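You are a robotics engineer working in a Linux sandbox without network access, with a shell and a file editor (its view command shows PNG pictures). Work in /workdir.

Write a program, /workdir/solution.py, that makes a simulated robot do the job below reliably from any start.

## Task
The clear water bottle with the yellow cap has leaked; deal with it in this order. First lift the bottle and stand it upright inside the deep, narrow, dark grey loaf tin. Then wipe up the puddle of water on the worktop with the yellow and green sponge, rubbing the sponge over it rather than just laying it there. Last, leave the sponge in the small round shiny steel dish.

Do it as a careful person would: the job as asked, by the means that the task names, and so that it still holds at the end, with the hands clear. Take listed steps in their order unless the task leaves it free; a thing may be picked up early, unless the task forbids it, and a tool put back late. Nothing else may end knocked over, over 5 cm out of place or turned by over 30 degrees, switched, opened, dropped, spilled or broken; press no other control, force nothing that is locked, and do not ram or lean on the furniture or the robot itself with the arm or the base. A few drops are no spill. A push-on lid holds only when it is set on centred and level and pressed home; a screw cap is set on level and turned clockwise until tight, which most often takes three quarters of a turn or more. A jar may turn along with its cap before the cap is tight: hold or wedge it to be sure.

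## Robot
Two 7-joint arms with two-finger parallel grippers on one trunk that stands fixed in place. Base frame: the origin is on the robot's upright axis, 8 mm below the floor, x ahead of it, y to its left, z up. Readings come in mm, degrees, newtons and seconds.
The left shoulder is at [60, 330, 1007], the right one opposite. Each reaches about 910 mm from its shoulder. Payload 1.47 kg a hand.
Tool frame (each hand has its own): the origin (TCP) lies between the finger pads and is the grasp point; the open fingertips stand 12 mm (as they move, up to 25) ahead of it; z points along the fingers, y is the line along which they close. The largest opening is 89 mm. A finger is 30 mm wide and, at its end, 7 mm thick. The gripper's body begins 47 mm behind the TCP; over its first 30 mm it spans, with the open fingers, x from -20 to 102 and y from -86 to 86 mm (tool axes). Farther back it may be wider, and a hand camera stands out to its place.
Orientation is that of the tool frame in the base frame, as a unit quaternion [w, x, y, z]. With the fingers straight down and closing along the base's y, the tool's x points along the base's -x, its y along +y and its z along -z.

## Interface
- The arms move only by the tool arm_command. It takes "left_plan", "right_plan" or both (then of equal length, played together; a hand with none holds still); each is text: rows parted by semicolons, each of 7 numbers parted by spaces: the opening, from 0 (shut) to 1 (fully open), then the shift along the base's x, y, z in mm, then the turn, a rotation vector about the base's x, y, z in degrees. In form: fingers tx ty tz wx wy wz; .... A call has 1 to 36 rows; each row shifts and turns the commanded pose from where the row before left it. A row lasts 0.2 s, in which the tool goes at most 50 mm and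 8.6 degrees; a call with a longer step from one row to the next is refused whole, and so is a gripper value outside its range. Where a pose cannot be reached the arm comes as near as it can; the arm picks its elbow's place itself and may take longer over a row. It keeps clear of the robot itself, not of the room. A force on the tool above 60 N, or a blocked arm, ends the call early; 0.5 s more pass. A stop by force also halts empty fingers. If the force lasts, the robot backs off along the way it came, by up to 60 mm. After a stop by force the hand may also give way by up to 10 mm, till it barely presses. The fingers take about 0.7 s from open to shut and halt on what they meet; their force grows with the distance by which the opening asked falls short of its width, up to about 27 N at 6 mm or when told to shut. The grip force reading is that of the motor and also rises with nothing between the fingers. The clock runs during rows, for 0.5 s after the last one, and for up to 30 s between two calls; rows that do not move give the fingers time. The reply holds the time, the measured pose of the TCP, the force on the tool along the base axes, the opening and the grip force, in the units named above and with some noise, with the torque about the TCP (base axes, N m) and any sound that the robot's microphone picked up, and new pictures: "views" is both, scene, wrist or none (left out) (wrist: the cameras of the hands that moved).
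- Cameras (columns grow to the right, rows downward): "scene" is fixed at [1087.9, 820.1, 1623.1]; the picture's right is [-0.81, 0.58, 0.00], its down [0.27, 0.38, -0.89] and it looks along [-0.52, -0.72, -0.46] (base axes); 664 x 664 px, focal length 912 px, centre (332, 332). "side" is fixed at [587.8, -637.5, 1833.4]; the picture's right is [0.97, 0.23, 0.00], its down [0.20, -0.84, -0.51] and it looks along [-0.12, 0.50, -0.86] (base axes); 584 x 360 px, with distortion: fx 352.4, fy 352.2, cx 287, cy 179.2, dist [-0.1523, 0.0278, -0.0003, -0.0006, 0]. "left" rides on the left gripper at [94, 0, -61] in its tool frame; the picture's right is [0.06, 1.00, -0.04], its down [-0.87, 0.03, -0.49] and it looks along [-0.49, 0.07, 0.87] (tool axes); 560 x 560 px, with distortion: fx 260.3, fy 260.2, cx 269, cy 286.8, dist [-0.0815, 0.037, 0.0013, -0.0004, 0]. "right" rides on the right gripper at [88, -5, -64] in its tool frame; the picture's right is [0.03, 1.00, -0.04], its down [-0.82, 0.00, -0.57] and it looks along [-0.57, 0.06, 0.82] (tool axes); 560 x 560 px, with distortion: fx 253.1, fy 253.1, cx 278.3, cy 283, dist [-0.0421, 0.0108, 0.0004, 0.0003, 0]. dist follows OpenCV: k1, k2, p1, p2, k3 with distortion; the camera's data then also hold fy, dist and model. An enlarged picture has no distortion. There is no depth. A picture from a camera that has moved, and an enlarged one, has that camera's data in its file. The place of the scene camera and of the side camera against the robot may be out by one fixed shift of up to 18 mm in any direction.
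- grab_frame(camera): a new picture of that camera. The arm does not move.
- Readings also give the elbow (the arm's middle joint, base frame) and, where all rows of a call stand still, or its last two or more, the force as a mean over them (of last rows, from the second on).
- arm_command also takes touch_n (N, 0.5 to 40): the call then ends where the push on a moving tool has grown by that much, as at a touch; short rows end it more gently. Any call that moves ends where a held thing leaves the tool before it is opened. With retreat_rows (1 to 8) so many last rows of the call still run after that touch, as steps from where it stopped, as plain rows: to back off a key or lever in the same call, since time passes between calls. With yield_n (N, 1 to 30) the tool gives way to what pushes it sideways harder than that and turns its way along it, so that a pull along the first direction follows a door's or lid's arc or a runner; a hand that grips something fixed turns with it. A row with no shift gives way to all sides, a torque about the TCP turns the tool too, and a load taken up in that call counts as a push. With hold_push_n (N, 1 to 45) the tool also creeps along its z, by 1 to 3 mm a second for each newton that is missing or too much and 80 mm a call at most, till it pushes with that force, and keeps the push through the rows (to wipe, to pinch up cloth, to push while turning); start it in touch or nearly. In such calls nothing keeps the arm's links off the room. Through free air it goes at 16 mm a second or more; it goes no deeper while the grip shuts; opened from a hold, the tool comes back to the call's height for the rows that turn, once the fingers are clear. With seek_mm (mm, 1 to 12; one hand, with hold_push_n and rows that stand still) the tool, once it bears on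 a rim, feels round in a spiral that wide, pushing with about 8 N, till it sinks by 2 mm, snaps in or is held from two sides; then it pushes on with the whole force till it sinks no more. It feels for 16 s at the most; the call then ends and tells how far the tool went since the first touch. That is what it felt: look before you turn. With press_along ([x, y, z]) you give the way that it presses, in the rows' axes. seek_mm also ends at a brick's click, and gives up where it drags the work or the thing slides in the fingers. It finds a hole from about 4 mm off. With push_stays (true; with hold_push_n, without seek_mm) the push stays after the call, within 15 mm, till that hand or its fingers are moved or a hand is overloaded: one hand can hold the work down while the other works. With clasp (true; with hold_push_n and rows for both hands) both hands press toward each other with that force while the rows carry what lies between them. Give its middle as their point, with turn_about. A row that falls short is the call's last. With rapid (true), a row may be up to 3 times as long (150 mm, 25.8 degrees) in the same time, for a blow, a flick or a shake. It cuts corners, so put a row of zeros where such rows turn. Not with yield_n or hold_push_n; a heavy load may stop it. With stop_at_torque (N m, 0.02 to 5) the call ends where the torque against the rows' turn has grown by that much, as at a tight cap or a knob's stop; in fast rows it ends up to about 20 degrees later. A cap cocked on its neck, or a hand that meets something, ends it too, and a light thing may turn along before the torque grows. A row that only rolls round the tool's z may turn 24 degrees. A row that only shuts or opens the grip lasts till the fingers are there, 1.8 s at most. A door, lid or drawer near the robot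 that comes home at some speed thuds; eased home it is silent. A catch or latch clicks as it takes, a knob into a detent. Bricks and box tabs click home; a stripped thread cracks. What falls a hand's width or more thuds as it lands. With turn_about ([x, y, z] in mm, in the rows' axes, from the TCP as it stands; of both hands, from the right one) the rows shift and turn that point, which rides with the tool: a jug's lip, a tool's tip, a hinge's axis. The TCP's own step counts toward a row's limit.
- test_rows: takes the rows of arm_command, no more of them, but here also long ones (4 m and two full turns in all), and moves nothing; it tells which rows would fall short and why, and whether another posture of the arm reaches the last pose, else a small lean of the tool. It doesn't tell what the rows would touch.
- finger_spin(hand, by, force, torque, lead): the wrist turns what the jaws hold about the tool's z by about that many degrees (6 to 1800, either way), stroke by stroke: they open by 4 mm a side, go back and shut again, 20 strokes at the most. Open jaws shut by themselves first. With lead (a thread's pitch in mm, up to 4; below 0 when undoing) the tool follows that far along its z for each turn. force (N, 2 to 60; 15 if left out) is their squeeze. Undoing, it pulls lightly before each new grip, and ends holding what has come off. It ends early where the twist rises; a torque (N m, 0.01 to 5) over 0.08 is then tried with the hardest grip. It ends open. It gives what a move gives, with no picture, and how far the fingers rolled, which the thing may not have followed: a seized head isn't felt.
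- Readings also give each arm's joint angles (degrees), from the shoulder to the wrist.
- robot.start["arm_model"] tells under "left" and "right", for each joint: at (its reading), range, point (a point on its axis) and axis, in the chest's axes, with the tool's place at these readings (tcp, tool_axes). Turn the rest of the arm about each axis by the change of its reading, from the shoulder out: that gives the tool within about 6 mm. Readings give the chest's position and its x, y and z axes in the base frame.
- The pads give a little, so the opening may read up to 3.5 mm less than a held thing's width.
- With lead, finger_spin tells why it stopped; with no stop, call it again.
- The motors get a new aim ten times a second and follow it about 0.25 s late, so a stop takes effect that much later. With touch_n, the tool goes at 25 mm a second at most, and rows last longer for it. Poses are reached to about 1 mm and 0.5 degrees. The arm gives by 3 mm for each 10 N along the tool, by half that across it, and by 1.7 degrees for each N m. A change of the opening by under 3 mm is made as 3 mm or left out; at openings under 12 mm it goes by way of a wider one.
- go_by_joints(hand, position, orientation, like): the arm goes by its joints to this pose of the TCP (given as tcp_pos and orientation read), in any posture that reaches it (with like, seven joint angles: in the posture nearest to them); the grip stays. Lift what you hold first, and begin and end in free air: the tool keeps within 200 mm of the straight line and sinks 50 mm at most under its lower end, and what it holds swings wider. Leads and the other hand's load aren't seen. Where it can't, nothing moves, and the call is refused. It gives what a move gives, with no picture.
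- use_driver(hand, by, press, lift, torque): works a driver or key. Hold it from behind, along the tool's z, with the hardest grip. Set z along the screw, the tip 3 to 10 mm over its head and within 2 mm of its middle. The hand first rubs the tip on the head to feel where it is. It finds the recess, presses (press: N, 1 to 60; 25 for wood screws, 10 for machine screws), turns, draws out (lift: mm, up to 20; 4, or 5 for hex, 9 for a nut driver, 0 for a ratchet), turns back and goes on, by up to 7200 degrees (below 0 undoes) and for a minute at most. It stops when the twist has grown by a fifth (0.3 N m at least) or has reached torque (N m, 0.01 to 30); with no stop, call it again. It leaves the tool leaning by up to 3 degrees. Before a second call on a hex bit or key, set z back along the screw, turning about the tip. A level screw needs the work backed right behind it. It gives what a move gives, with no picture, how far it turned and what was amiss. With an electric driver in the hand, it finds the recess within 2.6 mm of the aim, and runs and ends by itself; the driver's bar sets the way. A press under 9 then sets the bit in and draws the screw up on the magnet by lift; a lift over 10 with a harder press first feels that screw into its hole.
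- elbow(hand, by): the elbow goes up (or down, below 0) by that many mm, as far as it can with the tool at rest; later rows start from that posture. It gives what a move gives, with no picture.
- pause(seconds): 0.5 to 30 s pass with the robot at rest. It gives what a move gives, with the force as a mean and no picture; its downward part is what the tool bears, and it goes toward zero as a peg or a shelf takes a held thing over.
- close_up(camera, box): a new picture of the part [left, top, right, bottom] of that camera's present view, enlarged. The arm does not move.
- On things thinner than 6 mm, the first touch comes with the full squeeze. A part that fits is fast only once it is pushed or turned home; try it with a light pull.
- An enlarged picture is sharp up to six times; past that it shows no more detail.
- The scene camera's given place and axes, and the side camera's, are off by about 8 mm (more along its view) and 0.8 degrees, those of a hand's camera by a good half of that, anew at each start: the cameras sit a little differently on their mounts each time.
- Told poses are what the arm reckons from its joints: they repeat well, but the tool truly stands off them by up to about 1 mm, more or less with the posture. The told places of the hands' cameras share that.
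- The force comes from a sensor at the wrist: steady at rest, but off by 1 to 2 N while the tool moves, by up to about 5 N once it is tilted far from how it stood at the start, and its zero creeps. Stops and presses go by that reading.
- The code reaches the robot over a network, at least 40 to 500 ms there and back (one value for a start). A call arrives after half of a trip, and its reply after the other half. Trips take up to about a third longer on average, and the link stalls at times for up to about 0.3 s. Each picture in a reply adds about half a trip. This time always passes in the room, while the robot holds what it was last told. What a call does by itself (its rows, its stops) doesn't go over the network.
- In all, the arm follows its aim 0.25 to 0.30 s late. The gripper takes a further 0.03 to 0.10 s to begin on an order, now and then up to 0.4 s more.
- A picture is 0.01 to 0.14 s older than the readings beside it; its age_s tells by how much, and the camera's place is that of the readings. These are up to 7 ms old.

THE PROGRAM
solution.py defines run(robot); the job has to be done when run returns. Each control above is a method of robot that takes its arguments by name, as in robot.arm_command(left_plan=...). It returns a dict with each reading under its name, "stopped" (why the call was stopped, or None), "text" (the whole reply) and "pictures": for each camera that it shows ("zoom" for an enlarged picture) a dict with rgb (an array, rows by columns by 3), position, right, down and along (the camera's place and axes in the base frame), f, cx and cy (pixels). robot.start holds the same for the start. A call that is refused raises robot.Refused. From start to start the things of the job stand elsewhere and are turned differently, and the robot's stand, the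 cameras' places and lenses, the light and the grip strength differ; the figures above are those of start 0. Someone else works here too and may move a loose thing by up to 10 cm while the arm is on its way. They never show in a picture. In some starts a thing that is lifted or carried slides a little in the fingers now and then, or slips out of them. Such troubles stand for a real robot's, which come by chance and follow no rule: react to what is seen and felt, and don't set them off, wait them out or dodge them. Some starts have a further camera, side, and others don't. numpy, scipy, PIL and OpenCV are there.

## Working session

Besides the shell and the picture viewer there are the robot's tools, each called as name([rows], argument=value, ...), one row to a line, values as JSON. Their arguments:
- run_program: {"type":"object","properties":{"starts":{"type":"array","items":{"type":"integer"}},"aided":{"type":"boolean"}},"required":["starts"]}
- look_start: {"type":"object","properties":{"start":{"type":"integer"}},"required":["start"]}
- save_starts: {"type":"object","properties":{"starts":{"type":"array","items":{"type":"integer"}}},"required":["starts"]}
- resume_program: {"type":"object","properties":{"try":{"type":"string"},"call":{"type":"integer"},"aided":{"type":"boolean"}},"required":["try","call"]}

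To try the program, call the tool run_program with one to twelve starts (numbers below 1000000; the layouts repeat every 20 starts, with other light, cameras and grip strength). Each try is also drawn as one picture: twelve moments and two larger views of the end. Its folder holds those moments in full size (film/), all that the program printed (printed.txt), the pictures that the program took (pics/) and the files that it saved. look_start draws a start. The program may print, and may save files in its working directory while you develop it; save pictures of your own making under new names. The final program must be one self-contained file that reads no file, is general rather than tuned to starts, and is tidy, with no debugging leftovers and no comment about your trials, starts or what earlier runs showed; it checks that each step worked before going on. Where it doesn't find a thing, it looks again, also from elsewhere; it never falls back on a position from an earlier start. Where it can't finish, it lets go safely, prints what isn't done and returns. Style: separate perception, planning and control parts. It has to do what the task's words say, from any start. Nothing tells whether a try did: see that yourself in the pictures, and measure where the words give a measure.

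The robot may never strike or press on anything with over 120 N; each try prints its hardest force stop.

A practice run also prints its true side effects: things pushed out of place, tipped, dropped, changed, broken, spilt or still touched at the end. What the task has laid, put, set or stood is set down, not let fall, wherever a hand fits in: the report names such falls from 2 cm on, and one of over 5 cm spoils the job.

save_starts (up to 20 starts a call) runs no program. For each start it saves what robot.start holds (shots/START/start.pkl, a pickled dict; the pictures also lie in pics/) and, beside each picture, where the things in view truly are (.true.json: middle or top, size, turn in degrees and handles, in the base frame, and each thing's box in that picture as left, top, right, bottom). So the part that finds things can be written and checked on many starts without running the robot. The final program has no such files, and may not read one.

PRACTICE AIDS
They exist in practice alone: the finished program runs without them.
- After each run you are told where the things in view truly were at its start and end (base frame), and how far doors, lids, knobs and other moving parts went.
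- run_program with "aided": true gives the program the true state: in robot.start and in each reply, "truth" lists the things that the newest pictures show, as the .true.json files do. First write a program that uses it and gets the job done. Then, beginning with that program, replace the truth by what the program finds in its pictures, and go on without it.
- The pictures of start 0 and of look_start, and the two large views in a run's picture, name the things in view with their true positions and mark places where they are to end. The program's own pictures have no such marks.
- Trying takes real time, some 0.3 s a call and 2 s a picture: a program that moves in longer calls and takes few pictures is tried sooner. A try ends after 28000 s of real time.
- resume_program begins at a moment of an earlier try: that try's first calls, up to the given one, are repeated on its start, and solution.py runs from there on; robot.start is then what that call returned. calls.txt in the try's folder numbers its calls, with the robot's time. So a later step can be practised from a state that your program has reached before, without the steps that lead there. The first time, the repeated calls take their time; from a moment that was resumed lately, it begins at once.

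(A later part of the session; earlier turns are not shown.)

```bash
cd /workdir && wc -l src/*.py && cat src/00_head.py src/10_view.py
```

```text
  184 src/00_head.py
  242 src/10_view.py
  154 src/20_things.py
  152 src/25_vessels.py
  125 src/30_puddle.py
  296 src/40_plan.py
  118 src/50_control.py
  268 src/60_job.py
 1539 total
"""Stand the leaking bottle in the loaf tin, rub up the puddle, leave the sponge in the dish.

The file has five parts: geometry, perception, planning, control and the job itself.
Lengths are in mm, angles in degrees, forces in N, places in the robot's base frame.
"""
import copy
import itertools
import math
from collections import deque
from dataclasses import dataclass, replace
from functools import cached_property, lru_cache

import cv2
import numpy as np
from scipy import ndimage
from scipy.optimize import least_squares
from scipy.spatial.transform import Rotation

# Rough figures that the searches start from; the true ones are measured.
WORKTOP_GUESS = 914.0
BOTTLE_HEIGHT, BOTTLE_RADIUS = 194.0, 31.0
CAP_HEIGHT, CAP_RADIUS = 12.5, 15.2
TIN_SIZE, TIN_TAPER = np.array([239.0, 124.0, 67.0]), 15.0
DISH_RADIUS, DISH_FLOOR_RADIUS, DISH_HEIGHT = 75.7, 55.5, 32.0
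SPONGE_SIZE = np.array([92.0, 64.0, 32.0])
MOVED_AT_MOST = 130.0

FULL_OPENING = 89.0
CAMERA_PLACE = np.array([91.0, 0.0, -62.0])
CAP_GRIP_DEPTH = 8.0
BOTTLE_LIFT = 98.0
FINGERTIP_CLEARANCE = 7.0
TOUCH_FORCE, WIPE_FORCE = 3.5, 5.0
WIPE_ROUNDS = 3
ATTEMPTS = 6

# Where the cameras look for things: the angle outward from straight ahead of a shoulder, and the distance.
OVERVIEWS = (-12, 540), (-35, 680), (30, 540), (75, 540), (10, 680), (52, 680)


# ======================================================================================
# Geometry
# ======================================================================================

UP = np.array([0.0, 0.0, 1.0])
LEVEL = (0.0, 0.0)
FLIP = Rotation.from_euler("x", 180, degrees=True)


def wrap(angle, period=360.0):
    return (angle + period / 2) % period - period / 2


def heading(vector):
    return math.degrees(math.atan2(vector[1], vector[0]))


def direction(angle):
    return np.array([math.cos(math.radians(angle)), math.sin(math.radians(angle)), 0.0])


def level_distance(a, b):
    return math.hypot(a[0] - b[0], a[1] - b[1])


def at_height(point, z):
    return np.array([point[0], point[1], z], float)


def unit(vectors):
    return vectors / np.maximum(np.linalg.norm(vectors, axis=-1, keepdims=True), 1e-9)


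def turned(points, yaw):
    return points @ np.array([direction(yaw), direction(yaw + 90), UP])


def attitude(yaw, tilt):
    """A turn about the upright, followed by a tilt about the base's x and y."""
    return Rotation.from_euler("zxy", [yaw, *tilt], degrees=True)


def circle(radius, count=72):
    angles = np.linspace(0, 2 * np.pi, count, endpoint=False)
    return radius * np.stack([np.cos(angles), np.sin(angles), 0 * angles], -1)


def rounded_rectangle(length, width, corner, counts=(24, 12)):
    """Outline points, anticlockwise; counts are for a long and a short side."""
    a, b = length / 2 - corner, width / 2 - corner
    centres = np.array([[a, b, 0], [-a, b, 0], [-a, -b, 0], [a, -b, 0], [a, b, 0]])
    ring = circle(corner, 12)
    parts = []
    for i in range(4):
        parts.append(centres[i] + ring[3 * i + 1:3 * i + 3])
        parts.append(np.linspace(centres[i], centres[i + 1], counts[i % 2]) + ring[(3 * i + 3) % 12])
    return np.concatenate(parts)


def box_points(box, spacing=math.inf):
    """A lattice through a box given as three (low, high) pairs; by default its corners."""
    ticks = [np.linspace(lo, hi, 2 + int(abs(hi - lo) / spacing)) for lo, hi in box]
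    return np.array(list(itertools.product(*ticks)))


def fingertip_lead(opening):
    """How far the fingertips stand ahead of the TCP; they swing forward as they close."""
    return math.sqrt(55.0 ** 2 - (opening / 2 - 9.0) ** 2) - 30.0


def jaw_boxes(opening):
    """The two fingers and their two linkages, as boxes in the tool frame."""
    half, tip = opening / 2, fingertip_lead(opening)
    fingers = [((-15, 15), (s * half, s * (half + 11)), (tip - 42, tip)) for s in (-1, 1)]
    links = [((-16, 16), (s * max(half - 22, 0), s * (half + 41)), (-70, tip - 36)) for s in (-1, 1)]
    return fingers + links


@dataclass(frozen=True)
class Pose:
    """A tool pose. With no pitch and roll the fingers point down and yaw is the heading of the
    camera's side. Pitch leans the fingers toward that heading; roll tips the closing line."""
    p: np.ndarray
    yaw: float
    pitch: float = 0.0
    roll: float = 0.0

    @classmethod
    def of(cls, p, rotation):
        yaw, roll, pitch = (rotation * FLIP).as_euler("ZXY", degrees=True)
        return cls(np.array(p, float), yaw, -pitch, roll)

    @cached_property
    def rotation(self):
        return Rotation.from_euler("ZXY", [self.yaw, self.roll, -self.pitch], degrees=True) * FLIP

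    @cached_property
    def axes(self):
        return self.rotation.as_matrix()

    def at(self, p):
        return replace(self, p=np.asarray(p, float))

    def raised(self, height):
        return self.at(self.p + height * UP)

    def backed(self, distance):
        return self.at(self.p - distance * self.axes[:, 2])

    def backed_to(self, z):
        return self.backed(max(0.0, (self.p[2] - z) / self.axes[2, 2]))

    def to_base(self, points):
        return np.asarray(points) @ self.axes.T + self.p

    def to_tool(self, points):
        return (np.asarray(points) - self.p) @ self.axes


@dataclass(frozen=True)
class Grid:
    """A level square raster about a point; columns run along x, rows along y."""
    centre: np.ndarray
    half: float
    step: float

    @cached_property
    def points(self):
        ticks = np.arange(-self.half, self.half + self.step / 2, self.step)
        x, y = np.meshgrid(ticks, ticks)
        return (np.stack([x, y, 0 * x], -1) + self.centre).astype(np.float32)

    def to_base(self, cells):
        xy = np.asarray(cells, float) * self.step - self.half + self.centre[:2]
        return np.concatenate([xy, np.full(xy.shape[:-1] + (1,), self.centre[2])], -1)

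    def to_cells(self, points):
        return (np.asarray(points)[..., :2] - self.centre[:2] + self.half) / self.step

    def mask_of(self, outline):
        mask = np.zeros(self.points.shape[:2], np.uint8)
        return cv2.fillPoly(mask, [np.round(self.to_cells(outline)).astype(np.int32)], 1) > 0


# ======================================================================================
# Perception: hand cameras
# ======================================================================================

def sample(image, pixels):
    """Bilinear values of an image at an array of (column, row) places."""
    flat = np.asarray(pixels, np.float32).reshape(-1, 2)
    padded = np.pad(flat, ((0, -len(flat) % 1024), (0, 0))).reshape(-1, 1024, 2)
    values = cv2.remap(image, padded, None, cv2.INTER_LINEAR, borderMode=cv2.BORDER_REPLICATE)
    return values.reshape(-1, *image.shape[2:])[:len(flat)].reshape(pixels.shape[:-1] + image.shape[2:])


def blur(image, sigma):
    return cv2.GaussianBlur(image.astype(np.float32), (0, 0), sigma)


def grow(mask, radius):
    """Widen a mask by so many cells, or shrink it if the radius is negative."""
    disc = cv2.getStructuringElement(cv2.MORPH_ELLIPSE, (2 * abs(round(radius)) + 1,) * 2)
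    return (cv2.dilate if radius > 0 else cv2.erode)(mask.astype(np.uint8), disc) > 0


def blobs(mask, least):
    """The outer contours of a mask's patches that cover at least so many cells."""
    contours, _ = cv2.findContours(mask.astype(np.uint8), cv2.RETR_EXTERNAL, cv2.CHAIN_APPROX_NONE)
    return [c[:, 0] for c in contours if cv2.contourArea(c) >= least]


def solidity(contour):
    return cv2.contourArea(contour) / cv2.contourArea(cv2.convexHull(contour))


def edge_field(image, softness):
    """Edge normals with doubled angles, of length up to 1 whatever the contrast."""
    gx, gy = (cv2.Sobel(image, cv2.CV_32F, *order) / 8 for order in ((1, 0), (0, 1)))
    xx, yy, xy = (gx * gx).mean(2), (gy * gy).mean(2), (gx * gy).mean(2)
    return np.stack([xx - yy, 2 * xy], -1) / (xx + yy + softness ** 2)[..., None]


class View:
    """One picture of a hand camera, placed by the latest estimate of that camera's mount."""

    def __init__(self, picture, tool, opening, mount, load=None):
        self.rgb = np.asarray(picture["rgb"], np.uint8)
        self.tool, self.opening, self.mount, self.load = tool, opening, mount, load
        self.told_position = np.array(picture["position"], float)
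        self.told_axes = np.array([picture[name] for name in ("right", "down", "along")], float)
        self.focal = np.array([picture["f"], picture.get("fy") or picture["f"]], float)
        self.middle = np.array([picture["cx"], picture["cy"]], float)
        self.dist = np.zeros(5) if picture.get("dist") is None else np.array(picture["dist"], float)

    @property
    def position(self):
        return self.told_position + self.mount.shift @ self.told_axes

    @property
    def axes(self):
        return self.mount.turn @ self.told_axes

    def project(self, points):
        local = (points - self.position) @ self.axes.T
        depth = np.maximum(local[..., 2], 1.0)
        x, y = local[..., 0] / depth, local[..., 1] / depth
        k1, k2, p1, p2, k3 = self.dist
        r2 = np.minimum(x * x + y * y, 3.0)
        gain = 1 + r2 * (k1 + r2 * (k2 + r2 * k3)) + 2 * np.clip(p1 * y + p2 * x, -0.01, 0.01)
        return np.stack([x * gain + p2 * r2, y * gain + p1 * r2], -1) * self.focal + self.middle

    def local_rays(self, pixels):
        flat = ((np.asarray(pixels, float) - self.middle) / self.focal).reshape(-1, 1, 2)
        ideal = cv2.undistortPoints(flat, np.eye(3), self.dist)[:, 0]
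        return unit(np.column_stack([ideal, np.ones(len(ideal))]))

    def rays(self, pixels):
        return self.local_rays(pixels) @ self.axes

    def on_level(self, pixels, z):
        rays = self.rays(pixels)
        return self.position + rays * ((z - self.position[2]) / np.minimum(rays[:, 2:], -0.05))

    def silhouette(self, points):
        hull = cv2.convexHull(np.clip(self.project(points), -4000, 4000).astype(np.int32))
        return cv2.fillConvexPoly(np.zeros(self.rgb.shape[:2], np.uint8), hull, 1) > 0

    @cached_property
    def open_view(self):
        """1 where the picture shows the room, 0 on its border, the gripper and what that holds."""
        hidden = np.ones(self.rgb.shape[:2], bool)
        hidden[1:-1, 1:-1] = False
        for box in jaw_boxes(self.opening) + [((-28, 28), (-56, 56), (-80, -45))]:
            hidden |= self.silhouette(self.tool.to_base(box_points(box, 25)))
        if self.load is not None:
            hidden |= self.silhouette(self.tool.to_base(self.load))
        return (~grow(hidden, 5)).astype(np.float32)

    def shows(self, points):
        return sample(self.open_view, self.project(points)) > 0.99

    def steepness(self, point):
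        return math.degrees(math.asin(unit(self.position - point)[2]))

    @cached_property
    def colour(self):
        """The picture scaled so that the bare worktop, its commonest pale grey, reads (1, 1, 1)."""
        image = blur(self.rgb, 0.7)
        pixels = image[::4, ::4][self.open_view[::4, ::4] > 0]
        pale = pixels[(pixels.min(1) > 0.68 * pixels.max(1)) & (pixels.max(1) > 60)]
        if len(pale) < 50:
            return image / 170.0
        low, high = np.percentile(pale.sum(1), [55, 92])
        return image / np.median(pale[(pale.sum(1) >= low) & (pale.sum(1) <= high)], axis=0)

    @cached_property
    def hsv(self):
        return cv2.split(cv2.cvtColor(self.colour.astype(np.float32), cv2.COLOR_RGB2HSV))

    @cached_property
    def log_colour(self):
        return np.log(self.colour + 0.08)

    @cached_property
    def edges(self):
        return blur(edge_field(self.log_colour, 0.012), 0.7) * self.open_view[..., None]

    @cached_property
    def bare(self):
        """Where the picture shows the bare worktop, in light or shade."""
        _, saturation, value = self.hsv
        return grow((value > 0.42) & (saturation < 0.16), -1)

    def tones(self, points):
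        """The saturation and brightness that the view shows at points."""
        return [sample(channel, self.project(points)) for channel in self.hsv[1:]]

    def flattened(self, image, grid):
        """An image of this view laid onto a level grid, and the cells that the view shows."""
        pixels = self.project(grid.points)
        return sample(image, pixels), sample(self.open_view, pixels) > 0.99

    def field(self, z, step):
        """A grid over what the view shows of a level."""
        return Grid(self.on_level([self.middle - [0, 60]], z)[0], 1.35 * (self.position[2] - z) + 40, step)

    @cached_property
    def landmarks(self):
        """Rays (camera axes) and descriptors of distinct spots, found in a view from above."""
        grid = self.field(WORKTOP_GUESS, 1.4)
        flat, shown = self.flattened(cv2.cvtColor(self.rgb, cv2.COLOR_RGB2GRAY), grid)
        flat = (255 * np.sqrt(flat / 255)).astype(np.uint8)
        finder = cv2.SIFT_create(700, contrastThreshold=0.015)
        spots, descriptors = finder.detectAndCompute(flat, grow(shown, -6).astype(np.uint8))
        if len(spots) < 8:
            return None
        return self.local_rays(self.project(grid.to_base([spot.pt for spot in spots]))), descriptors


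def ray_gaps(first, second, first_rays, second_rays):
    """Where pairs of rays from two views pass each other: signed gaps and middle points."""
    a, b = first_rays @ first.axes, second_rays @ second.axes
    base, normal = second.position - first.position, np.cross(a, b)
    sine = np.maximum(np.linalg.norm(normal, axis=1), 1e-6)
    along = (np.cross(base, b) * normal).sum(1) / sine ** 2
    return normal @ base / sine, first.position + a * along[:, None]


def fingertip_outline(opening):
    """Points on the fingertips' outline as the hand camera sees it, and the way out of the
    finger at each (tool frame)."""
    half, tip = opening / 2 + 0.5, fingertip_lead(opening)
    edges = [((-15, half, tip - 28), (-15, half, tip - 5), 10, (-1, -1, 0)),
             ((-10, half, tip), (10, half, tip), 10, (0, -1, 1)),
             ((14, half + 2.5, tip), (14, half + 5.5, tip), 6, (1, 0, 1)),
             ((15, half + 7, tip - 10), (15, half + 7, tip - 4), 6, (1, 1, 0))]
    points = np.concatenate([np.linspace(a, b, count) for a, b, count, _ in edges])
    outward = unit(np.concatenate([np.tile(way, (count, 1)) for _, _, count, way in edges]))
    return np.concatenate([points, points * [1, -1, 1]]), np.concatenate([outward, outward * [1, -1, 1]])


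class Mount:
    """How a hand camera truly sits, against its told place: a shift and a turn in its own axes.

    The open fingertips in its pictures give the shift; spots seen from several poses give both."""

    def __init__(self):
        self.shift, self.turn = np.zeros(3), np.eye(3)
        self.views, self.matches = [], []

    def learn(self, view):
        view = copy.copy(view)
        self.views.append(view)
        fingers = self._find_fingertips()
        self._solve(fingers)
        for earlier in self.views[-6:-1]:
            self._match(earlier, view)
        self._solve(fingers)

    def _find_fingertips(self):
        view = self.views[-1]
        brightest = np.log(blur(np.max([v.rgb.max(2) for v in self.views], axis=0), 1.0) + 25)
        points, outward = fingertip_outline(view.opening)
        edge = view.tool.to_base(points)
        along = np.gradient(view.project(edge).reshape(-1, 2, 2), axis=1).reshape(-1, 2)
        normals = unit(along[:, ::-1] * [1, -1])
        away = view.project(view.tool.to_base(points + outward)) - view.project(edge)
        normals *= np.sign((normals * away).sum(1, keepdims=True))
        best = np.zeros(3)
        for span, spacing, reach in ((14, 2.0, 4.0), (2, 0.5, 1.5)):
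            shifts = best + box_points([(-span, span), (-span, span), (-2 * span, 2 * span)], spacing)
            pixels = view.project(edge - ((shifts - self.shift) @ view.told_axes)[:, None])
            rise = sample(brightest, pixels + reach * normals) - sample(brightest, pixels - reach * normals)
            pick = np.argmax(np.minimum(rise, 0.7).mean(1))
            best = shifts[pick]
        clear = rise[pick] > 0.15
        return view, edge[clear], pixels[pick][clear], normals[clear]

    def _match(self, first, second):
        if None in (first.landmarks, second.landmarks) or np.linalg.norm(first.position - second.position) < 50:
            return
        pairs = cv2.BFMatcher().knnMatch(first.landmarks[1], second.landmarks[1], k=2)
        pairs = np.array([(a.queryIdx, a.trainIdx) for a, b in pairs if a.distance < 0.75 * b.distance])
        if len(pairs) == 0:
            return
        a, b = first.landmarks[0][pairs[:, 0]], second.landmarks[0][pairs[:, 1]]
        gaps, points = ray_gaps(first, second, a, b)
        good = (np.abs(gaps) < 15) & (np.abs(points[:, 2] - WORKTOP_GUESS - 30) < 80)
        if good.sum() >= 4:
            self.matches.append((first, second, a[good], b[good]))

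    def _solve(self, fingers):
        view, edge, pixels, normals = fingers

        def errors(x):
            self.shift, self.turn = x[:3], Rotation.from_rotvec(x[3:], degrees=True).as_matrix()
            tips = ((view.project(edge) - pixels) * normals).sum(1)
            gaps = [ray_gaps(*match)[0] for match in self.matches]
            softened = [np.sign(g) * np.sqrt(np.log1p(np.square(g / 0.8))) for g in gaps]
            return np.concatenate([x[:3] / [4, 4, 10], x[3:] / 0.4, tips / 2, *softened])

        start = np.r_[self.shift, Rotation.from_matrix(self.turn).as_rotvec(degrees=True)]
        errors(least_squares(errors, start).x)
```

```bash
cd /workdir && cat src/40_plan.py src/50_control.py
```

```text
# ======================================================================================
# Planning
# ======================================================================================

class Setback(Exception):
    """A step did not go as planned and has to be tried anew."""


class Moved(Setback):
    def __init__(self, kind):
        super().__init__(f"the {kind.__name__.lower()} is not where it was")


def cheapest(options, cost, purpose):
    price, option = min(((cost(option), option) for option in options), key=lambda o: o[0], default=(math.inf, None))
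    if math.isinf(price):
        raise Setback(f"no way found to {purpose}")
    return option


class Reach:
    """How one arm stands for a tool pose, reckoned from its model with the elbow up."""

    def __init__(self, start, hand):
        model = start["arm_model"][hand]
        joints, tool_axis = np.array(model["point"], float), np.array(model["tool_axes"][2], float)
        self.hand = hand
        self.shoulder = np.array(start["chest position"], float) + joints[1]
        self.upper_arm, self.forearm = np.linalg.norm(np.diff(joints[1::2], axis=0), axis=1)
        wrist_to_tcp = np.array(model["tcp"], float) - joints[5]
        self.hand_length = wrist_to_tcp @ tool_axis
        self.wrist_offset = np.linalg.norm(wrist_to_tcp - self.hand_length * tool_axis)
        self.twist_sign = -np.sign(np.array(model["axis"][6]) @ tool_axis)

    def azimuth(self, point):
        return heading(point - self.shoulder)

    def twist(self, pose):
        """About the last joint's angle: the tool's yaw against the way the arm points."""
        return wrap(pose.yaw - self.azimuth(pose.backed(self.hand_length).p))

    def elbow_and_wrist(self, pose):
        axis, flange = pose.axes[:, 2], pose.backed(self.hand_length).p - self.shoulder
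        wrist = flange - self.wrist_offset * unit(flange - (flange @ axis) * axis)
        span, way = np.linalg.norm(wrist), unit(wrist)
        along = (self.upper_arm ** 2 + span ** 2 - self.forearm ** 2) / (2 * span)
        elbow = along * way + math.sqrt(max(self.upper_arm ** 2 - along ** 2, 0.0)) * unit(UP - way[2] * way)
        return self.shoulder + elbow, self.shoulder + wrist

    def strain(self, pose):
        """Near zero for an easy pose, above one near the arm's limits, infinite beyond them."""
        elbow, wrist = self.elbow_and_wrist(pose)
        span, twist = np.linalg.norm(wrist - self.shoulder), self.twist(pose)
        slack = min(self.upper_arm + self.forearm - span, span - 190)
        bend = math.degrees(math.acos(unit(wrist - elbow) @ pose.axes[:, 2]))
        across = -np.sign(self.shoulder[1]) * self.azimuth(wrist)
        if slack < 6 or bend < 15 or abs(twist) > 145 or across > 70:
            return math.inf
        return (twist / 100) ** 2 + max(0, 1.5 - slack / 40) ** 2 + max(0, 2.5 - bend / 20) ** 2

    def between(self, start, goal, fractions, last_joint=None):
        """Poses on the way from start to goal, swinging about the shoulder and unwinding the wrist."""
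        twist = self.twist(start)
        if last_joint is not None:
            twist += 360 * round((self.twist_sign * last_joint - twist) / 360)
        first, last = (np.array([self.azimuth(q.p), level_distance(q.p, self.shoulder), q.p[2],
                                 self.azimuth(q.backed(self.hand_length).p) + wound, q.pitch, q.roll])
                       for q, wound in ((start, twist), (goal, self.twist(goal))))
        return [Pose(at_height(self.shoulder + radius * direction(azimuth), z), *angles)
                for azimuth, radius, z, *angles in first + np.outer(fractions, last - first)]

    @property
    def rest_pose(self):
        outward = math.copysign(30, self.shoulder[1])
        return Pose(self.shoulder + 300 * direction(outward) + 260 * UP, outward)


@lru_cache
def hand_points(opening):
    """Points all through the gripper, its camera and the wrist (tool frame)."""
    body = [((-36, 36), (-56, 56), (-130, -47)), ((66, 112), (-24, 24), (-85, -42)),
            ((-65, -40), (-30, 30), (-130, -90)), ((-42, 42), (-42, 42), (-290, -150))]
    return np.concatenate([box_points(box, 14) for box in jaw_boxes(opening)] + [box_points(box, 40) for box in body])


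class Obstacles:
    """What a hand must keep clear of: the things of the job by their shapes, and all else as
    the space that none of the latest views shows against the bare worktop."""

    def __init__(self, scene):
        self.worktop, self.things, self.views = scene.worktop, dict(scene.things), list(scene.views)

    @cached_property
    def clear_parts(self):
        known = [self.things[kind].solid for kind in (Tin, Dish, Sponge) if kind in self.things]
        return [np.any([view.bare, *(grow(view.silhouette(solid), 4) for solid in known)], axis=0) * view.open_view
                for view in self.views]

    def clutter(self, points):
        """About how many of the points lie in unknown things, few of which are tall."""
        clear = np.max([sample(part, view.project(points)) for view, part in zip(self.views, self.clear_parts)], axis=0)
        return ((1 - clear) * np.interp(points[..., 2] - self.worktop, [25, 55, 130], [1.0, 0.15, 0.0])).sum(-1)

    def vessel_gap(self, kind, points):
        return self.things[kind].distance(points).min(-1) if kind in self.things else math.inf

    def bottle_gap(self, points):
        if Bottle not in self.things:
            return math.inf
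        offsets = points - self.things[Bottle].place
        radius = np.interp(-offsets[..., 2], [20, 65], [CAP_RADIUS + 2, BOTTLE_RADIUS + 2])
        return np.maximum(np.linalg.norm(offsets[..., :2], axis=-1) - radius, offsets[..., 2]).min(-1)

    def spares_bottle(self, reach, pose, points):
        """Whether the arm, and these points of the hand and its load, stay well off the bottle."""
        elbow, wrist = reach.elbow_and_wrist(pose)
        bones = np.concatenate([np.linspace(reach.shoulder, elbow, 10), np.linspace(elbow, wrist, 12)])
        return self.bottle_gap(bones) > 80 and self.bottle_gap(pose.to_base(points)) > 22


@dataclass(frozen=True)
class Hold:
    """A way to hold a thing: the arm, the tool's pose with the thing unturned at the origin,
    and the opening with which the fingers go round it."""
    reach: Reach
    tool: Pose
    opening: float

    def pose(self, place, yaw, tilt=LEVEL):
        turn = attitude(yaw, tilt)
        return Pose.of(place + turn.apply(self.tool.p), turn * self.tool.rotation)

    def squared(self):
        """The hold once the pads have turned the thing square to themselves."""
        return replace(self, tool=replace(self.tool, p=self.tool.p * [1, 0, 1], roll=0.0))


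@dataclass(frozen=True)
class Grasp:
    """A thing as it stood when it was taken, and how it was taken."""
    thing: object
    hold: Hold

    @property
    def pose(self):
        return self.hold.pose(self.thing.place, self.thing.yaw, self.thing.tilt)

    def thing_below(self, pose):
        """The thing carried along to another tool pose, and let down to its old level."""
        place = pose.to_base(self.pose.to_tool(self.thing.place))
        return replace(self.thing, place=at_height(place, self.thing.place[2]),
                       yaw=self.thing.yaw + pose.yaw - self.pose.yaw, tilt=LEVEL)


def plan_overview(reach, outward, radius):
    """A pose from which the hand camera looks over one part of what the arm reaches."""
    azimuth = outward * np.sign(reach.shoulder[1])
    return Pose(at_height(reach.shoulder + radius * direction(azimuth), WORKTOP_GUESS), azimuth, 25).backed(410)


def plan_look(reaches, target, distance, side, obstacles, points):
    """An arm and a pose that have target in the open part of the picture, turned by about side."""
    blocking = points[points[:, 2] > -30] - CAMERA_PLACE
    slope = math.tan((np.arctan2(blocking[:, 0], blocking[:, 2]).max() + math.radians(20)) / 2)

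    def option(reach, turn, pitch, farther):
        pose = Pose(target, reach.azimuth(target) + side + turn, pitch)
        pose = pose.at(pose.to_base(-CAMERA_PLACE - (distance + farther - CAMERA_PLACE[2]) * np.array([slope, 0, 1])))
        cost = (reach.strain(pose) + abs(turn) / 30 + abs(pitch - 20) / 15 + farther / 25
                + level_distance(target, reach.shoulder) / 200)
        return reach, pose, cost if math.isfinite(cost) and obstacles.spares_bottle(reach, pose, points) else math.inf

    choices = itertools.product(reaches, range(-75, 76, 25), (0, 10, 20, 30, 40), (0, 60, 120))
    return cheapest(itertools.starmap(option, choices), lambda o: o[2], "look there")[:2]


def plan_route(reach, start, goal, obstacles, points):
    """Stops on the way to goal: over the low things, and over the bottle if it is in the way."""
    for height in (135, BOTTLE_HEIGHT + 85):
        stops = [pose.backed_to(obstacles.worktop + height) for pose in (start, goal)]
        if all(obstacles.spares_bottle(reach, q, points) for q in reach.between(*stops, np.linspace(0, 1, 25))):
            break
    return stops + [goal]


def plan_bottle_move(reaches, bottle, tin):
    """A hold on the cap from above, and the yaws for taking the bottle and for setting it down."""
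    def strain(hold, place, yaw):
        pose = hold.pose(at_height(place, bottle.place[2]), yaw)
        return max(hold.reach.strain(q) for q in (pose, pose.raised(BOTTLE_LIFT), pose.backed(60)))

    def option(reach, pitch):
        hold = Hold(reach, Pose(-CAP_GRIP_DEPTH * UP, 0, pitch), FULL_OPENING)
        ends = [min((strain(hold, thing.place, yaw), yaw) for yaw in range(0, 360, 15)) for thing in (bottle, tin)]
        return hold, ends[0][1], ends[1][1], ends[0][0] + ends[1][0] + abs(pitch - 15) / 15

    options = itertools.starmap(option, itertools.product(reaches, range(0, 56, 5)))
    return cheapest(options, lambda o: o[3], "reach both the bottle and the tin")[:3]


def squeezed_width(sponge):
    return round(0.66 * sponge.size[1])


def sponge_holds(reach, sponge):
    """Holds across the sponge's width, the fingertips just clear of its underside, each with a
    price for being less sure than the plain one."""
    width, lead = sponge.size[1], fingertip_lead(squeezed_width(sponge))
    for yaw, pitch, roll in itertools.product((0, 180), range(0, 51, 10), (0, -7, 7, -14, 14)):
        for slide, play in itertools.product((0, -10, 10, -20, 20), (18, 10)):
            tool = Pose(np.zeros(3), yaw, pitch, roll).backed(lead - 13)
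            lowest = min(tool.to_base(hand_points(o))[:, 2].min() for o in (squeezed_width(sponge), round(width + play)))
            rise = max(FINGERTIP_CLEARANCE - lowest, sponge.size[2] - 30)
            yield (Hold(reach, tool.at(tool.p + [slide, 0, rise]), round(width + play)),
                   ((pitch - 15) / 25) ** 2 + (roll / 6) ** 2 + abs(slide) / 15 + (18 - play) / 12)


def plan_sponge_hold(reaches, sponge, goals, obstacles, failed):
    """A hold that is clear of the neighbours and also serves at the goals; failed holds are shunned."""
    @lru_cache(None)
    def strain_at_goals(reach, pitch):
        return sum(min(reach.strain(Pose(goal + 30 * UP, yaw, pitch)) for yaw in range(0, 360, 20)) for goal in goals)

    def cost(option):
        hold, price = option
        reach, pose, hand = hold.reach, Grasp(sponge, hold).pose, hand_points(hold.opening)
        price += max(reach.strain(pose), reach.strain(pose.backed(90))) + strain_at_goals(reach, pose.pitch)
        if math.isinf(price) or not all(obstacles.spares_bottle(reach, pose.backed(d), hand) for d in (0, 100)):
            return math.inf
        points = np.concatenate([pose.backed(d).to_base(hand) for d in (0, 25)])
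        crowding = sum(max(0, 6 - obstacles.vessel_gap(kind, points)) for kind in (Tin, Dish))
        shunning = sum(8 * math.exp(-np.linalg.norm(pose.to_base(hand[::9]) - q.to_base(hand[::9]), axis=1).mean() / 40)
                       for q in failed)
        return price + obstacles.clutter(points) / 2 + crowding + shunning

    options = (option for reach in reaches for option in sponge_holds(reach, sponge))
    return cheapest(options, cost, "take the sponge")[0]


def lanes_over(puddle):
    """Points that zigzag over the puddle, first along it and then across it."""
    middle, outline = puddle.place, puddle.outline[:, :2].astype(np.float32)
    lengthwise = heading(np.linalg.svd(puddle.outline - middle, full_matrices=False)[2][0])
    ticks = np.arange(-100.0, 101.0, 4.0)
    zigzag = np.array([(along * (-1) ** i, across, 0) for i, across in enumerate(ticks[1::3]) for along in ticks])
    points = middle + np.concatenate([turned(zigzag, lengthwise + turn) for turn in (0, 90)])
    return np.array([p for p in points if cv2.pointPolygonTest(outline, tuple(p[:2]), True) > -4])


def plan_wipe(grasp, puddle, obstacles):
    """Tool poses that rub the sponge from the puddle's middle over every part of it and back,
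    shying from what stands near."""
    hold, size = grasp.hold.squared(), grasp.thing.size
    reach, middle = hold.reach, at_height(puddle.place, obstacles.worktop)
    wet = lanes_over(puddle) * [1, 1, 0] + obstacles.worktop * UP
    spots = Grid(middle, 56.0, 7.0).points.reshape(-1, 3)
    stray = np.linalg.norm(spots - (0.15 * middle + 0.85 * wet)[:, None], axis=2)
    sides = rounded_rectangle(size[0] + 6, size[1] + 6, 8.0, (7, 5))
    load = hold.tool.to_tool(np.concatenate([sides + 6 * UP, sides + (size[2] - 3) * UP]))
    body = np.concatenate([load, hand_points(round(0.7 * size[1]))])

    def option(yaw):
        pose = hold.pose(middle, yaw)
        if math.isinf(reach.strain(pose)):
            return None, math.inf
        points = pose.to_base(body) + (spots - middle)[:, None]
        crowding = (obstacles.clutter(points) + np.maximum(0, 3 - obstacles.vessel_gap(Dish, points)) / 2
                    + np.maximum(0, 5 - obstacles.vessel_gap(Tin, points))
                    + 10 * np.maximum(0, 22 - obstacles.bottle_gap(points)))
        uncovered = np.maximum(0, (np.abs(turned(wet[:, None] - spots, -yaw))[..., :2] - size[:2] / 2).max(2) + 6)
        costs = stray / 15 + crowding + 3 * uncovered
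        places = ndimage.gaussian_filter1d(spots[costs.argmin(1)], 0.8, axis=0)[::2]
        poses = [hold.pose(place, yaw) for place in places]
        if not all(obstacles.spares_bottle(reach, q, load) for q in poses[::4]):
            return None, math.inf
        return poses, costs.min(1).mean() + costs.min(1).max() / 2 + max(map(reach.strain, poses[::4]))

    lanes = cheapest(map(option, range(0, 360, 15)), lambda o: o[1], "rub over the puddle")[0]
    landing = min(lanes, key=lambda pose: level_distance(pose.p, hold.pose(middle, pose.yaw - hold.tool.yaw).p))
    return [landing, *lanes, *reversed(lanes), landing]


def plan_sponge_drop(grasp, dish, obstacles):
    """The pose that has the sponge in the middle of the dish."""
    hold = grasp.hold.squared()

    def cost(pose):
        hand = hand_points(hold.opening)
        if not all(obstacles.spares_bottle(hold.reach, pose.backed(d), hand) for d in (0, 120)):
            return math.inf
        return (hold.reach.strain(pose) + hold.reach.strain(pose.backed(120)) + obstacles.clutter(pose.to_base(hand)) / 2
                + max(0, 10 - obstacles.vessel_gap(Tin, pose.to_base(hand))))

    return cheapest((hold.pose(dish.place + 2 * UP, yaw) for yaw in range(0, 360, 15)), cost, "reach the dish")


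# ======================================================================================
# Control
# ======================================================================================

class Arm:
    """One arm with its gripper and camera."""
    MOST_ROWS, MOST_TURN = 36, 8.0

    def __init__(self, robot, hand):
        self.robot, self.hand = robot, hand
        self.reach, self.mount = Reach(robot.start, hand), Mount()
        self.readings = robot.start
        self.asked_opening = FULL_OPENING
        self.load = None
        if hand in robot.start["pictures"]:
            self._view_of(robot.start)

    def _read(self, name):
        return self.readings[f"{self.hand}_{name}"]

    @property
    def pose(self):
        w, x, y, z = self._read("orientation")
        return Pose.of(self._read("tcp_pos"), Rotation.from_quat([x, y, z, w]))

    @property
    def opening(self):
        return self._read("opening")

    @property
    def grips_something(self):
        return self.opening > 12 and self._read("grip_force") > 1.5

    @property
    def points(self):
        """Points of the hand and of what it holds (tool frame)."""
        hand = hand_points(round(self.opening))
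        return hand if self.load is None else np.concatenate([hand, self.load])

    def _view_of(self, reply):
        view = View(reply["pictures"][self.hand], self.pose, self.opening, self.mount, self.load)
        if self.opening > FULL_OPENING - 2 and len(self.mount.views) < 7:
            self.mount.learn(view)
        return view

    def look(self):
        return self._view_of(self.robot.grab_frame(camera=self.hand))

    @staticmethod
    def _rows(poses):
        return np.array([[*(b.p - a.p), *(b.rotation * a.rotation.inv()).as_rotvec(degrees=True)]
                         for a, b in zip(poses, poses[1:])])

    def _send(self, rows, **options):
        """Run rows of shifts and turns; gives why they were stopped, if they were."""
        fingers = self.asked_opening / FULL_OPENING
        for first in range(0, len(rows), self.MOST_ROWS):
            plan = "; ".join(" ".join(f"{value:.3f}" for value in (fingers, *row))
                             for row in rows[first:first + self.MOST_ROWS])
            self.readings = self.robot.arm_command(**{f"{self.hand}_plan": plan}, **options)
            if self.load is not None and not self.grips_something:
                self.load = None
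                raise Setback("it slipped out of the fingers")
            if self.readings["stopped"]:
                return self.readings["stopped"]
        return None

    def _rows_to(self, goal, step, ramp):
        def rows(fractions):
            return self._rows(self.reach.between(self.pose, goal, fractions, self._read("joint angles")[6]))

        shift, turn = np.linalg.norm(rows(np.linspace(0, 1, 11)).reshape(-1, 2, 3), axis=2).max(0)
        count = max(1, math.ceil(10 * max(shift / step, turn / self.MOST_TURN)))
        speeds = np.convolve(np.ones(count), np.ones(min(ramp, count) + 1))
        return rows(np.r_[0, np.cumsum(speeds) / speeds.sum()])

    def is_at(self, pose):
        row = self._rows([self.pose, pose])[0]
        return np.linalg.norm(row[:3]) < 1.5 and np.linalg.norm(row[3:]) < 1

    def move(self, goal, step=40.0):
        """Go through free air, easing in and out, at most step mm a row."""
        stopped = None if self.is_at(goal) else self._send(self._rows_to(goal, step, 3))
        if stopped:
            raise Setback(stopped)

    def follow(self, route):
        for stop in route:
            self.move(stop, 40.0 if self.load is None else 28.0)

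    def feel_toward(self, goal, step=5.0):
        """Go slowly till the goal or a touch; gives the way that was left at a touch, else None."""
        touched = self._send(self._rows_to(goal, step, 0), touch_n=TOUCH_FORCE)
        return np.linalg.norm(self.pose.p - goal.p) if touched else None

    def rub(self, poses):
        """Follow poses over the worktop while pressing down on it."""
        places = np.array([pose.p[:2] for pose in (self.pose, *poses)])
        covered = np.r_[0, np.cumsum(np.linalg.norm(np.diff(places, axis=0), axis=1))]
        steps = np.diff([np.interp(np.arange(0, covered[-1] + 9, 9), covered, column) for column in places.T]).T
        stopped = self._send(np.pad(steps, ((0, 0), (0, 4))), hold_push_n=WIPE_FORCE, press_along=[0, 0, -1])
        if stopped:
            raise Setback(stopped)

    def open_to(self, opening):
        self.load = None
        if abs(opening - self.asked_opening) > 1:
            self.asked_opening = opening
            self._send(np.zeros((2, 6)))

    def grip(self, opening, solid):
        """Close on a thing that has these points."""
        self.open_to(opening)
        if not self.grips_something:
            raise Setback("the fingers closed on nothing")
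        self.load = self.pose.to_tool(solid)
```

```bash
cd /workdir && cat src/60_job.py
```

```text
# ======================================================================================
# The job
# ======================================================================================

class Job:
    """The three steps. Each begins from whatever state it finds and raises Setback if it fails."""

    def __init__(self, robot):
        self.robot, self.scene = robot, Scene()
        self.arms = {hand: Arm(robot, hand) for hand in ("left", "right")}
        self.arm = self.arms["right"]
        self.overviews = itertools.cycle(OVERVIEWS)
        self.grasp = None
        self.failed_grasps = []
        self.wiping_begun = False

    # ---- Moving about and looking

    @property
    def reaches(self):
        """The arms that may move now."""
        return [arm.reach for arm in self.arms.values() if arm is self.arm or self.arm.load is None]

    def travel(self, reach, goal):
        """Bring an arm to a pose; the other one makes room first."""
        for arm in self.arms.values():
            if arm.reach is not reach and level_distance(arm.pose.p, arm.reach.rest_pose.p) > 20:
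                arm.follow(plan_route(arm.reach, arm.pose, arm.reach.rest_pose, Obstacles(self.scene), arm.points))
        self.arm = self.arms[reach.hand]
        self.arm.follow(plan_route(reach, self.arm.pose, goal, Obstacles(self.scene), self.arm.points))

    def look(self):
        self.scene.views.append(self.arm.look())
        return self.scene.views[-1]

    def look_from(self, reach, pose):
        self.travel(reach, pose)
        return self.look()

    def look_at(self, target, distance, side=0, reach=None):
        reaches = [reach] if reach else self.reaches
        return self.look_from(*plan_look(reaches, target, distance, side, Obstacles(self.scene), self.arm.points))

    def survey(self, *kinds):
        """Look over the worktop, from ever new places, till each of these things has been seen."""
        overviews = itertools.islice(self.overviews, len(OVERVIEWS))
        while missing := [kind for kind in kinds if kind not in self.scene]:
            overview = next(overviews, None)
            if overview is None:
                raise Setback(f"the {missing[0].__name__.lower()} is nowhere to be seen")
            reaches = sorted(self.reaches, key=lambda reach: reach is not self.arm.reach)
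            views = [self.look_from(reach, plan_overview(reach, *overview)) for reach in reaches]
            for kind in (Bottle, Tin, Sponge, Puddle, Dish):
                if kind not in self.scene:
                    self.scene.search(kind, views)

    def look_closely(self, kind, distance, reach=None):
        """Place a thing anew from close by, from other sides too if need be; tells whether it was there."""
        self.survey(kind)
        return any(self.scene.relocate(kind, self.look_at(self.scene[kind].place, distance + farther, side, reach))
                   for side, farther in ((0, 0), (60, 70), (-60, 70)))

    def inspect(self, kind, distance, reach=None):
        if not self.look_closely(kind, distance, reach):
            self.scene.forget(kind)
            raise Moved(kind)
        return self.scene[kind]

    def pinpoint(self, kind, second_view):
        if not self.scene.triangulate(kind, second_view):
            raise Moved(kind)
        return self.scene[kind]

    def confirm(self, kind, view):
        if not (self.scene.triangulate(kind, view) or self.scene[kind].shows_in(view)):
            raise Moved(kind)
        return self.scene[kind]

    def verify(self, kind, view):
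        if not self.scene.stands(kind, view):
            raise Moved(kind)

    # ---- Letting go

    def release(self):
        """Open the hand and lift it clear; what it held is now to be looked for below it."""
        grasp, self.grasp = self.grasp, None
        self.scene.expect(grasp.thing_below(self.arm.pose))
        self.arm.open_to(grasp.hold.opening)
        self.arm.move(self.arm.pose.raised(50), 15.0)

    def free_the_hand(self):
        """Put what is still held back where it was taken."""
        if self.arm.load is not None:
            above = self.grasp.pose.raised(BOTTLE_LIFT)
            self.arm.move(self.arm.pose.at(at_height(self.arm.pose.p, above.p[2])), 16.0)
            self.travel(self.arm.reach, above)
            self.arm.feel_toward(self.grasp.pose.raised(-10), 3.5)
        if self.grasp:
            self.release()
        self.arm.open_to(FULL_OPENING)

    # ---- The bottle

    def measure_bottle(self, reach):
        """Place the cap by two views; the second looks outward, to have the worktop behind the cap."""
        self.inspect(Bottle, 130, reach)
        self.arm.move(self.arm.pose.at(self.arm.pose.to_base([-60, 0, 0])))
        return self.pinpoint(Bottle, self.look())

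    def take_bottle(self):
        """Grip the cap from above and lift; gives the pose for setting the bottle down."""
        self.free_the_hand()
        self.survey(Bottle, Tin)
        reach = plan_bottle_move(self.reaches, self.scene[Bottle], self.scene[Tin])[0].reach
        tin, bottle = self.inspect(Tin, 290, reach), self.measure_bottle(reach)
        hold, yaw, final_yaw = plan_bottle_move([reach], bottle, tin)
        self.arm.move(hold.pose(bottle.place, yaw).backed(65))
        self.grasp = Grasp(replace(self.confirm(Bottle, self.look()), yaw=yaw), hold)
        self.arm.move(self.grasp.pose.backed(45), 15.0)
        if self.arm.feel_toward(self.grasp.pose):
            raise Setback("the fingers met something on their way to the cap")
        if not self.grasp.thing.shows_in(self.arm.look()):
            raise Moved(Bottle)
        self.arm.grip(0, self.grasp.thing.body)
        self.arm.move(self.grasp.pose.raised(BOTTLE_LIFT), 18.0)
        if self.bottle_rise(self.arm.look()) < BOTTLE_LIFT - 14:
            raise Setback("the cap has slid down to the fingertips")
        return hold.pose(at_height(tin.place, self.grasp.thing.place[2]), final_yaw)

    def bottle_rise(self, view):
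        """How much higher than at its taking a view shows the held bottle."""
        bottle = Bottle(self.arm.pose.p + CAP_GRIP_DEPTH * UP)
        return bottle.place[2] - bottle.sag(view) - self.grasp.thing.place[2]

    def stand_bottle_in_tin(self):
        standing = self.take_bottle()
        self.arm.move(standing.raised(BOTTLE_LIFT), 24.0)
        self.verify(Tin, self.look())
        touched = self.arm.feel_toward(standing.raised(-20), 3.5)
        view = self.look()
        self.verify(Tin, view)
        if not touched or self.bottle_rise(view) > 14:
            raise Setback("the bottle did not come down on the tin's floor")
        self.release()
        self.check_bottle()

    def check_bottle(self):
        bottle, view = self.inspect(Bottle, 130), self.scene.views[-1]
        if not self.scene.relocate(Tin, view):
            self.verify(Tin, view)
        tin = self.scene[Tin]
        if tin.distance(at_height(bottle.place, tin.place[2])) > -20:
            raise Setback("the bottle is not in the tin")

    # ---- The sponge

    def measure_sponge(self):
        """Place the sponge by two views; at first that also gives the level of the worktop under it."""
        place, reach = self.inspect(Sponge, 240).place, self.arm.reach
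        sponge = self.pinpoint(Sponge, self.look_at(place, 200, 60 * np.sign(reach.shoulder[1]), reach))
        if not self.wiping_begun and sponge.tilt == LEVEL and abs(sponge.place[2] - WORKTOP_GUESS) < 22:
            self.scene.set_worktop(sponge.place[2])
        return sponge

    def take_sponge(self, *goal_kinds):
        self.free_the_hand()
        sponge = self.measure_sponge()
        goals = [self.scene[kind].place for kind in goal_kinds if kind in self.scene]
        hold = plan_sponge_hold(self.reaches, sponge, goals, Obstacles(self.scene), self.failed_grasps)
        sponge = self.confirm(Sponge, self.look_from(hold.reach, Grasp(sponge, hold).pose.backed(90)))
        self.grasp = Grasp(sponge, hold)
        self.arm.open_to(hold.opening)
        self.arm.move(self.grasp.pose.backed(80))
        if (self.arm.feel_toward(self.grasp.pose) or 0) > 5:
            self.failed_grasps.append(self.grasp.pose)
            raise Setback("the hand met something on its way to the sponge")
        if not sponge.shows_in(self.arm.look()):
            raise Moved(Sponge)
        self.arm.grip(squeezed_width(sponge), sponge.solid)
        self.wiping_begun = True
        self.arm.move(self.arm.pose.raised(15), 8.0)

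    def hover_over_puddle(self):
        """Bring the sponge over the puddle; gives the poses for one round of rubbing from there."""
        poses = plan_wipe(self.grasp, self.scene[Puddle], Obstacles(self.scene))
        self.travel(self.arm.reach, poses[0].backed(60))
        return poses

    def rub_over_puddle(self):
        poses, view = self.hover_over_puddle(), self.look()
        for kind in (Dish, Tin):
            if not self.scene.stands(kind, view):
                self.look_closely(kind, 200)
                poses = self.hover_over_puddle()
        left = self.arm.feel_toward(poses[0].backed(12)) or self.arm.feel_toward(poses[0].raised(-15), 3.0)
        if left is None or self.arm.pose.p[2] > poses[0].p[2] + 20:
            self.arm.move(poses[0].backed(60), 15.0)
            self.look_closely(Dish, 200)
            raise Setback("the sponge did not come down on the worktop")
        self.arm.rub(poses * WIPE_ROUNDS)
        self.arm.move(self.arm.pose.raised(15), 8.0)

    def measure_puddle(self):
        """Outline the puddle while it is whole. A clear sighting stands even if something now hides it."""
        if not self.look_closely(Puddle, 260) and self.scene.sightings[Puddle][-1].merit < 0.015:
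            self.scene.forget(Puddle)
            raise Moved(Puddle)

    def wipe_puddle(self):
        if not self.wiping_begun:
            self.free_the_hand()
            self.measure_puddle()
            self.inspect(Dish, 260)
        if self.arm.load is None:
            self.take_sponge(Puddle, Dish)
        self.rub_over_puddle()
        puddle = self.scene[Puddle]
        if all(puddle.wet_share(self.look_at(puddle.place, 210, side)) > 0.04 for side in (0, 60)):
            raise Setback("the worktop is still wet")

    def leave_sponge_in_dish(self):
        if self.arm.load is None:
            self.take_sponge(Dish)
        dish = self.inspect(Dish, 190)
        drop = plan_sponge_drop(self.grasp, dish, Obstacles(self.scene))
        self.verify(Dish, self.look_from(self.arm.reach, drop.raised(50)))
        left = self.arm.feel_toward(drop.raised(-15), 3.0)
        if left is None or left > 35 or not dish.shows_in(self.arm.look()):
            self.arm.move(drop.raised(50), 15.0)
            raise Setback("the sponge did not come down on the dish's floor")
        self.release()
        view = self.look_at(dish.place, 200, 0, self.arm.reach)
        seen = self.scene.relocate(Sponge, view) or self.scene[Sponge].shows_in(view)
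        if not (seen and dish.shows_in(view) and level_distance(self.scene[Sponge].place, dish.place) < 22):
            raise Setback("the sponge is not well within the dish")

    # ---- The whole

    def withdraw(self):
        self.free_the_hand()
        self.travel(self.arm.reach, self.arm.reach.rest_pose)

    def persist(self, step, attempts=ATTEMPTS):
        """Try a step till it has worked; tells whether it has."""
        for _ in range(attempts):
            try:
                step()
                return True
            except (Setback, self.robot.Refused) as setback:
                print(f"Setback: {setback}")
        return False

    def run(self):
        steps = {"stand the bottle in the tin": self.stand_bottle_in_tin,
                 "wipe up the puddle": self.wipe_puddle,
                 "leave the sponge in the dish": self.leave_sponge_in_dish,
                 "see that the bottle still stands in the tin": self.check_bottle}
        undone = list(itertools.dropwhile(lambda name: self.persist(steps[name]), steps))
        if self.wiping_begun and self.arm.load is not None:
            self.persist(self.leave_sponge_in_dish, 2)
        self.persist(self.withdraw)
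        print("Not done: " + "; ".join(undone) if undone else "Done.")


def run(robot):
    Job(robot).run()
```

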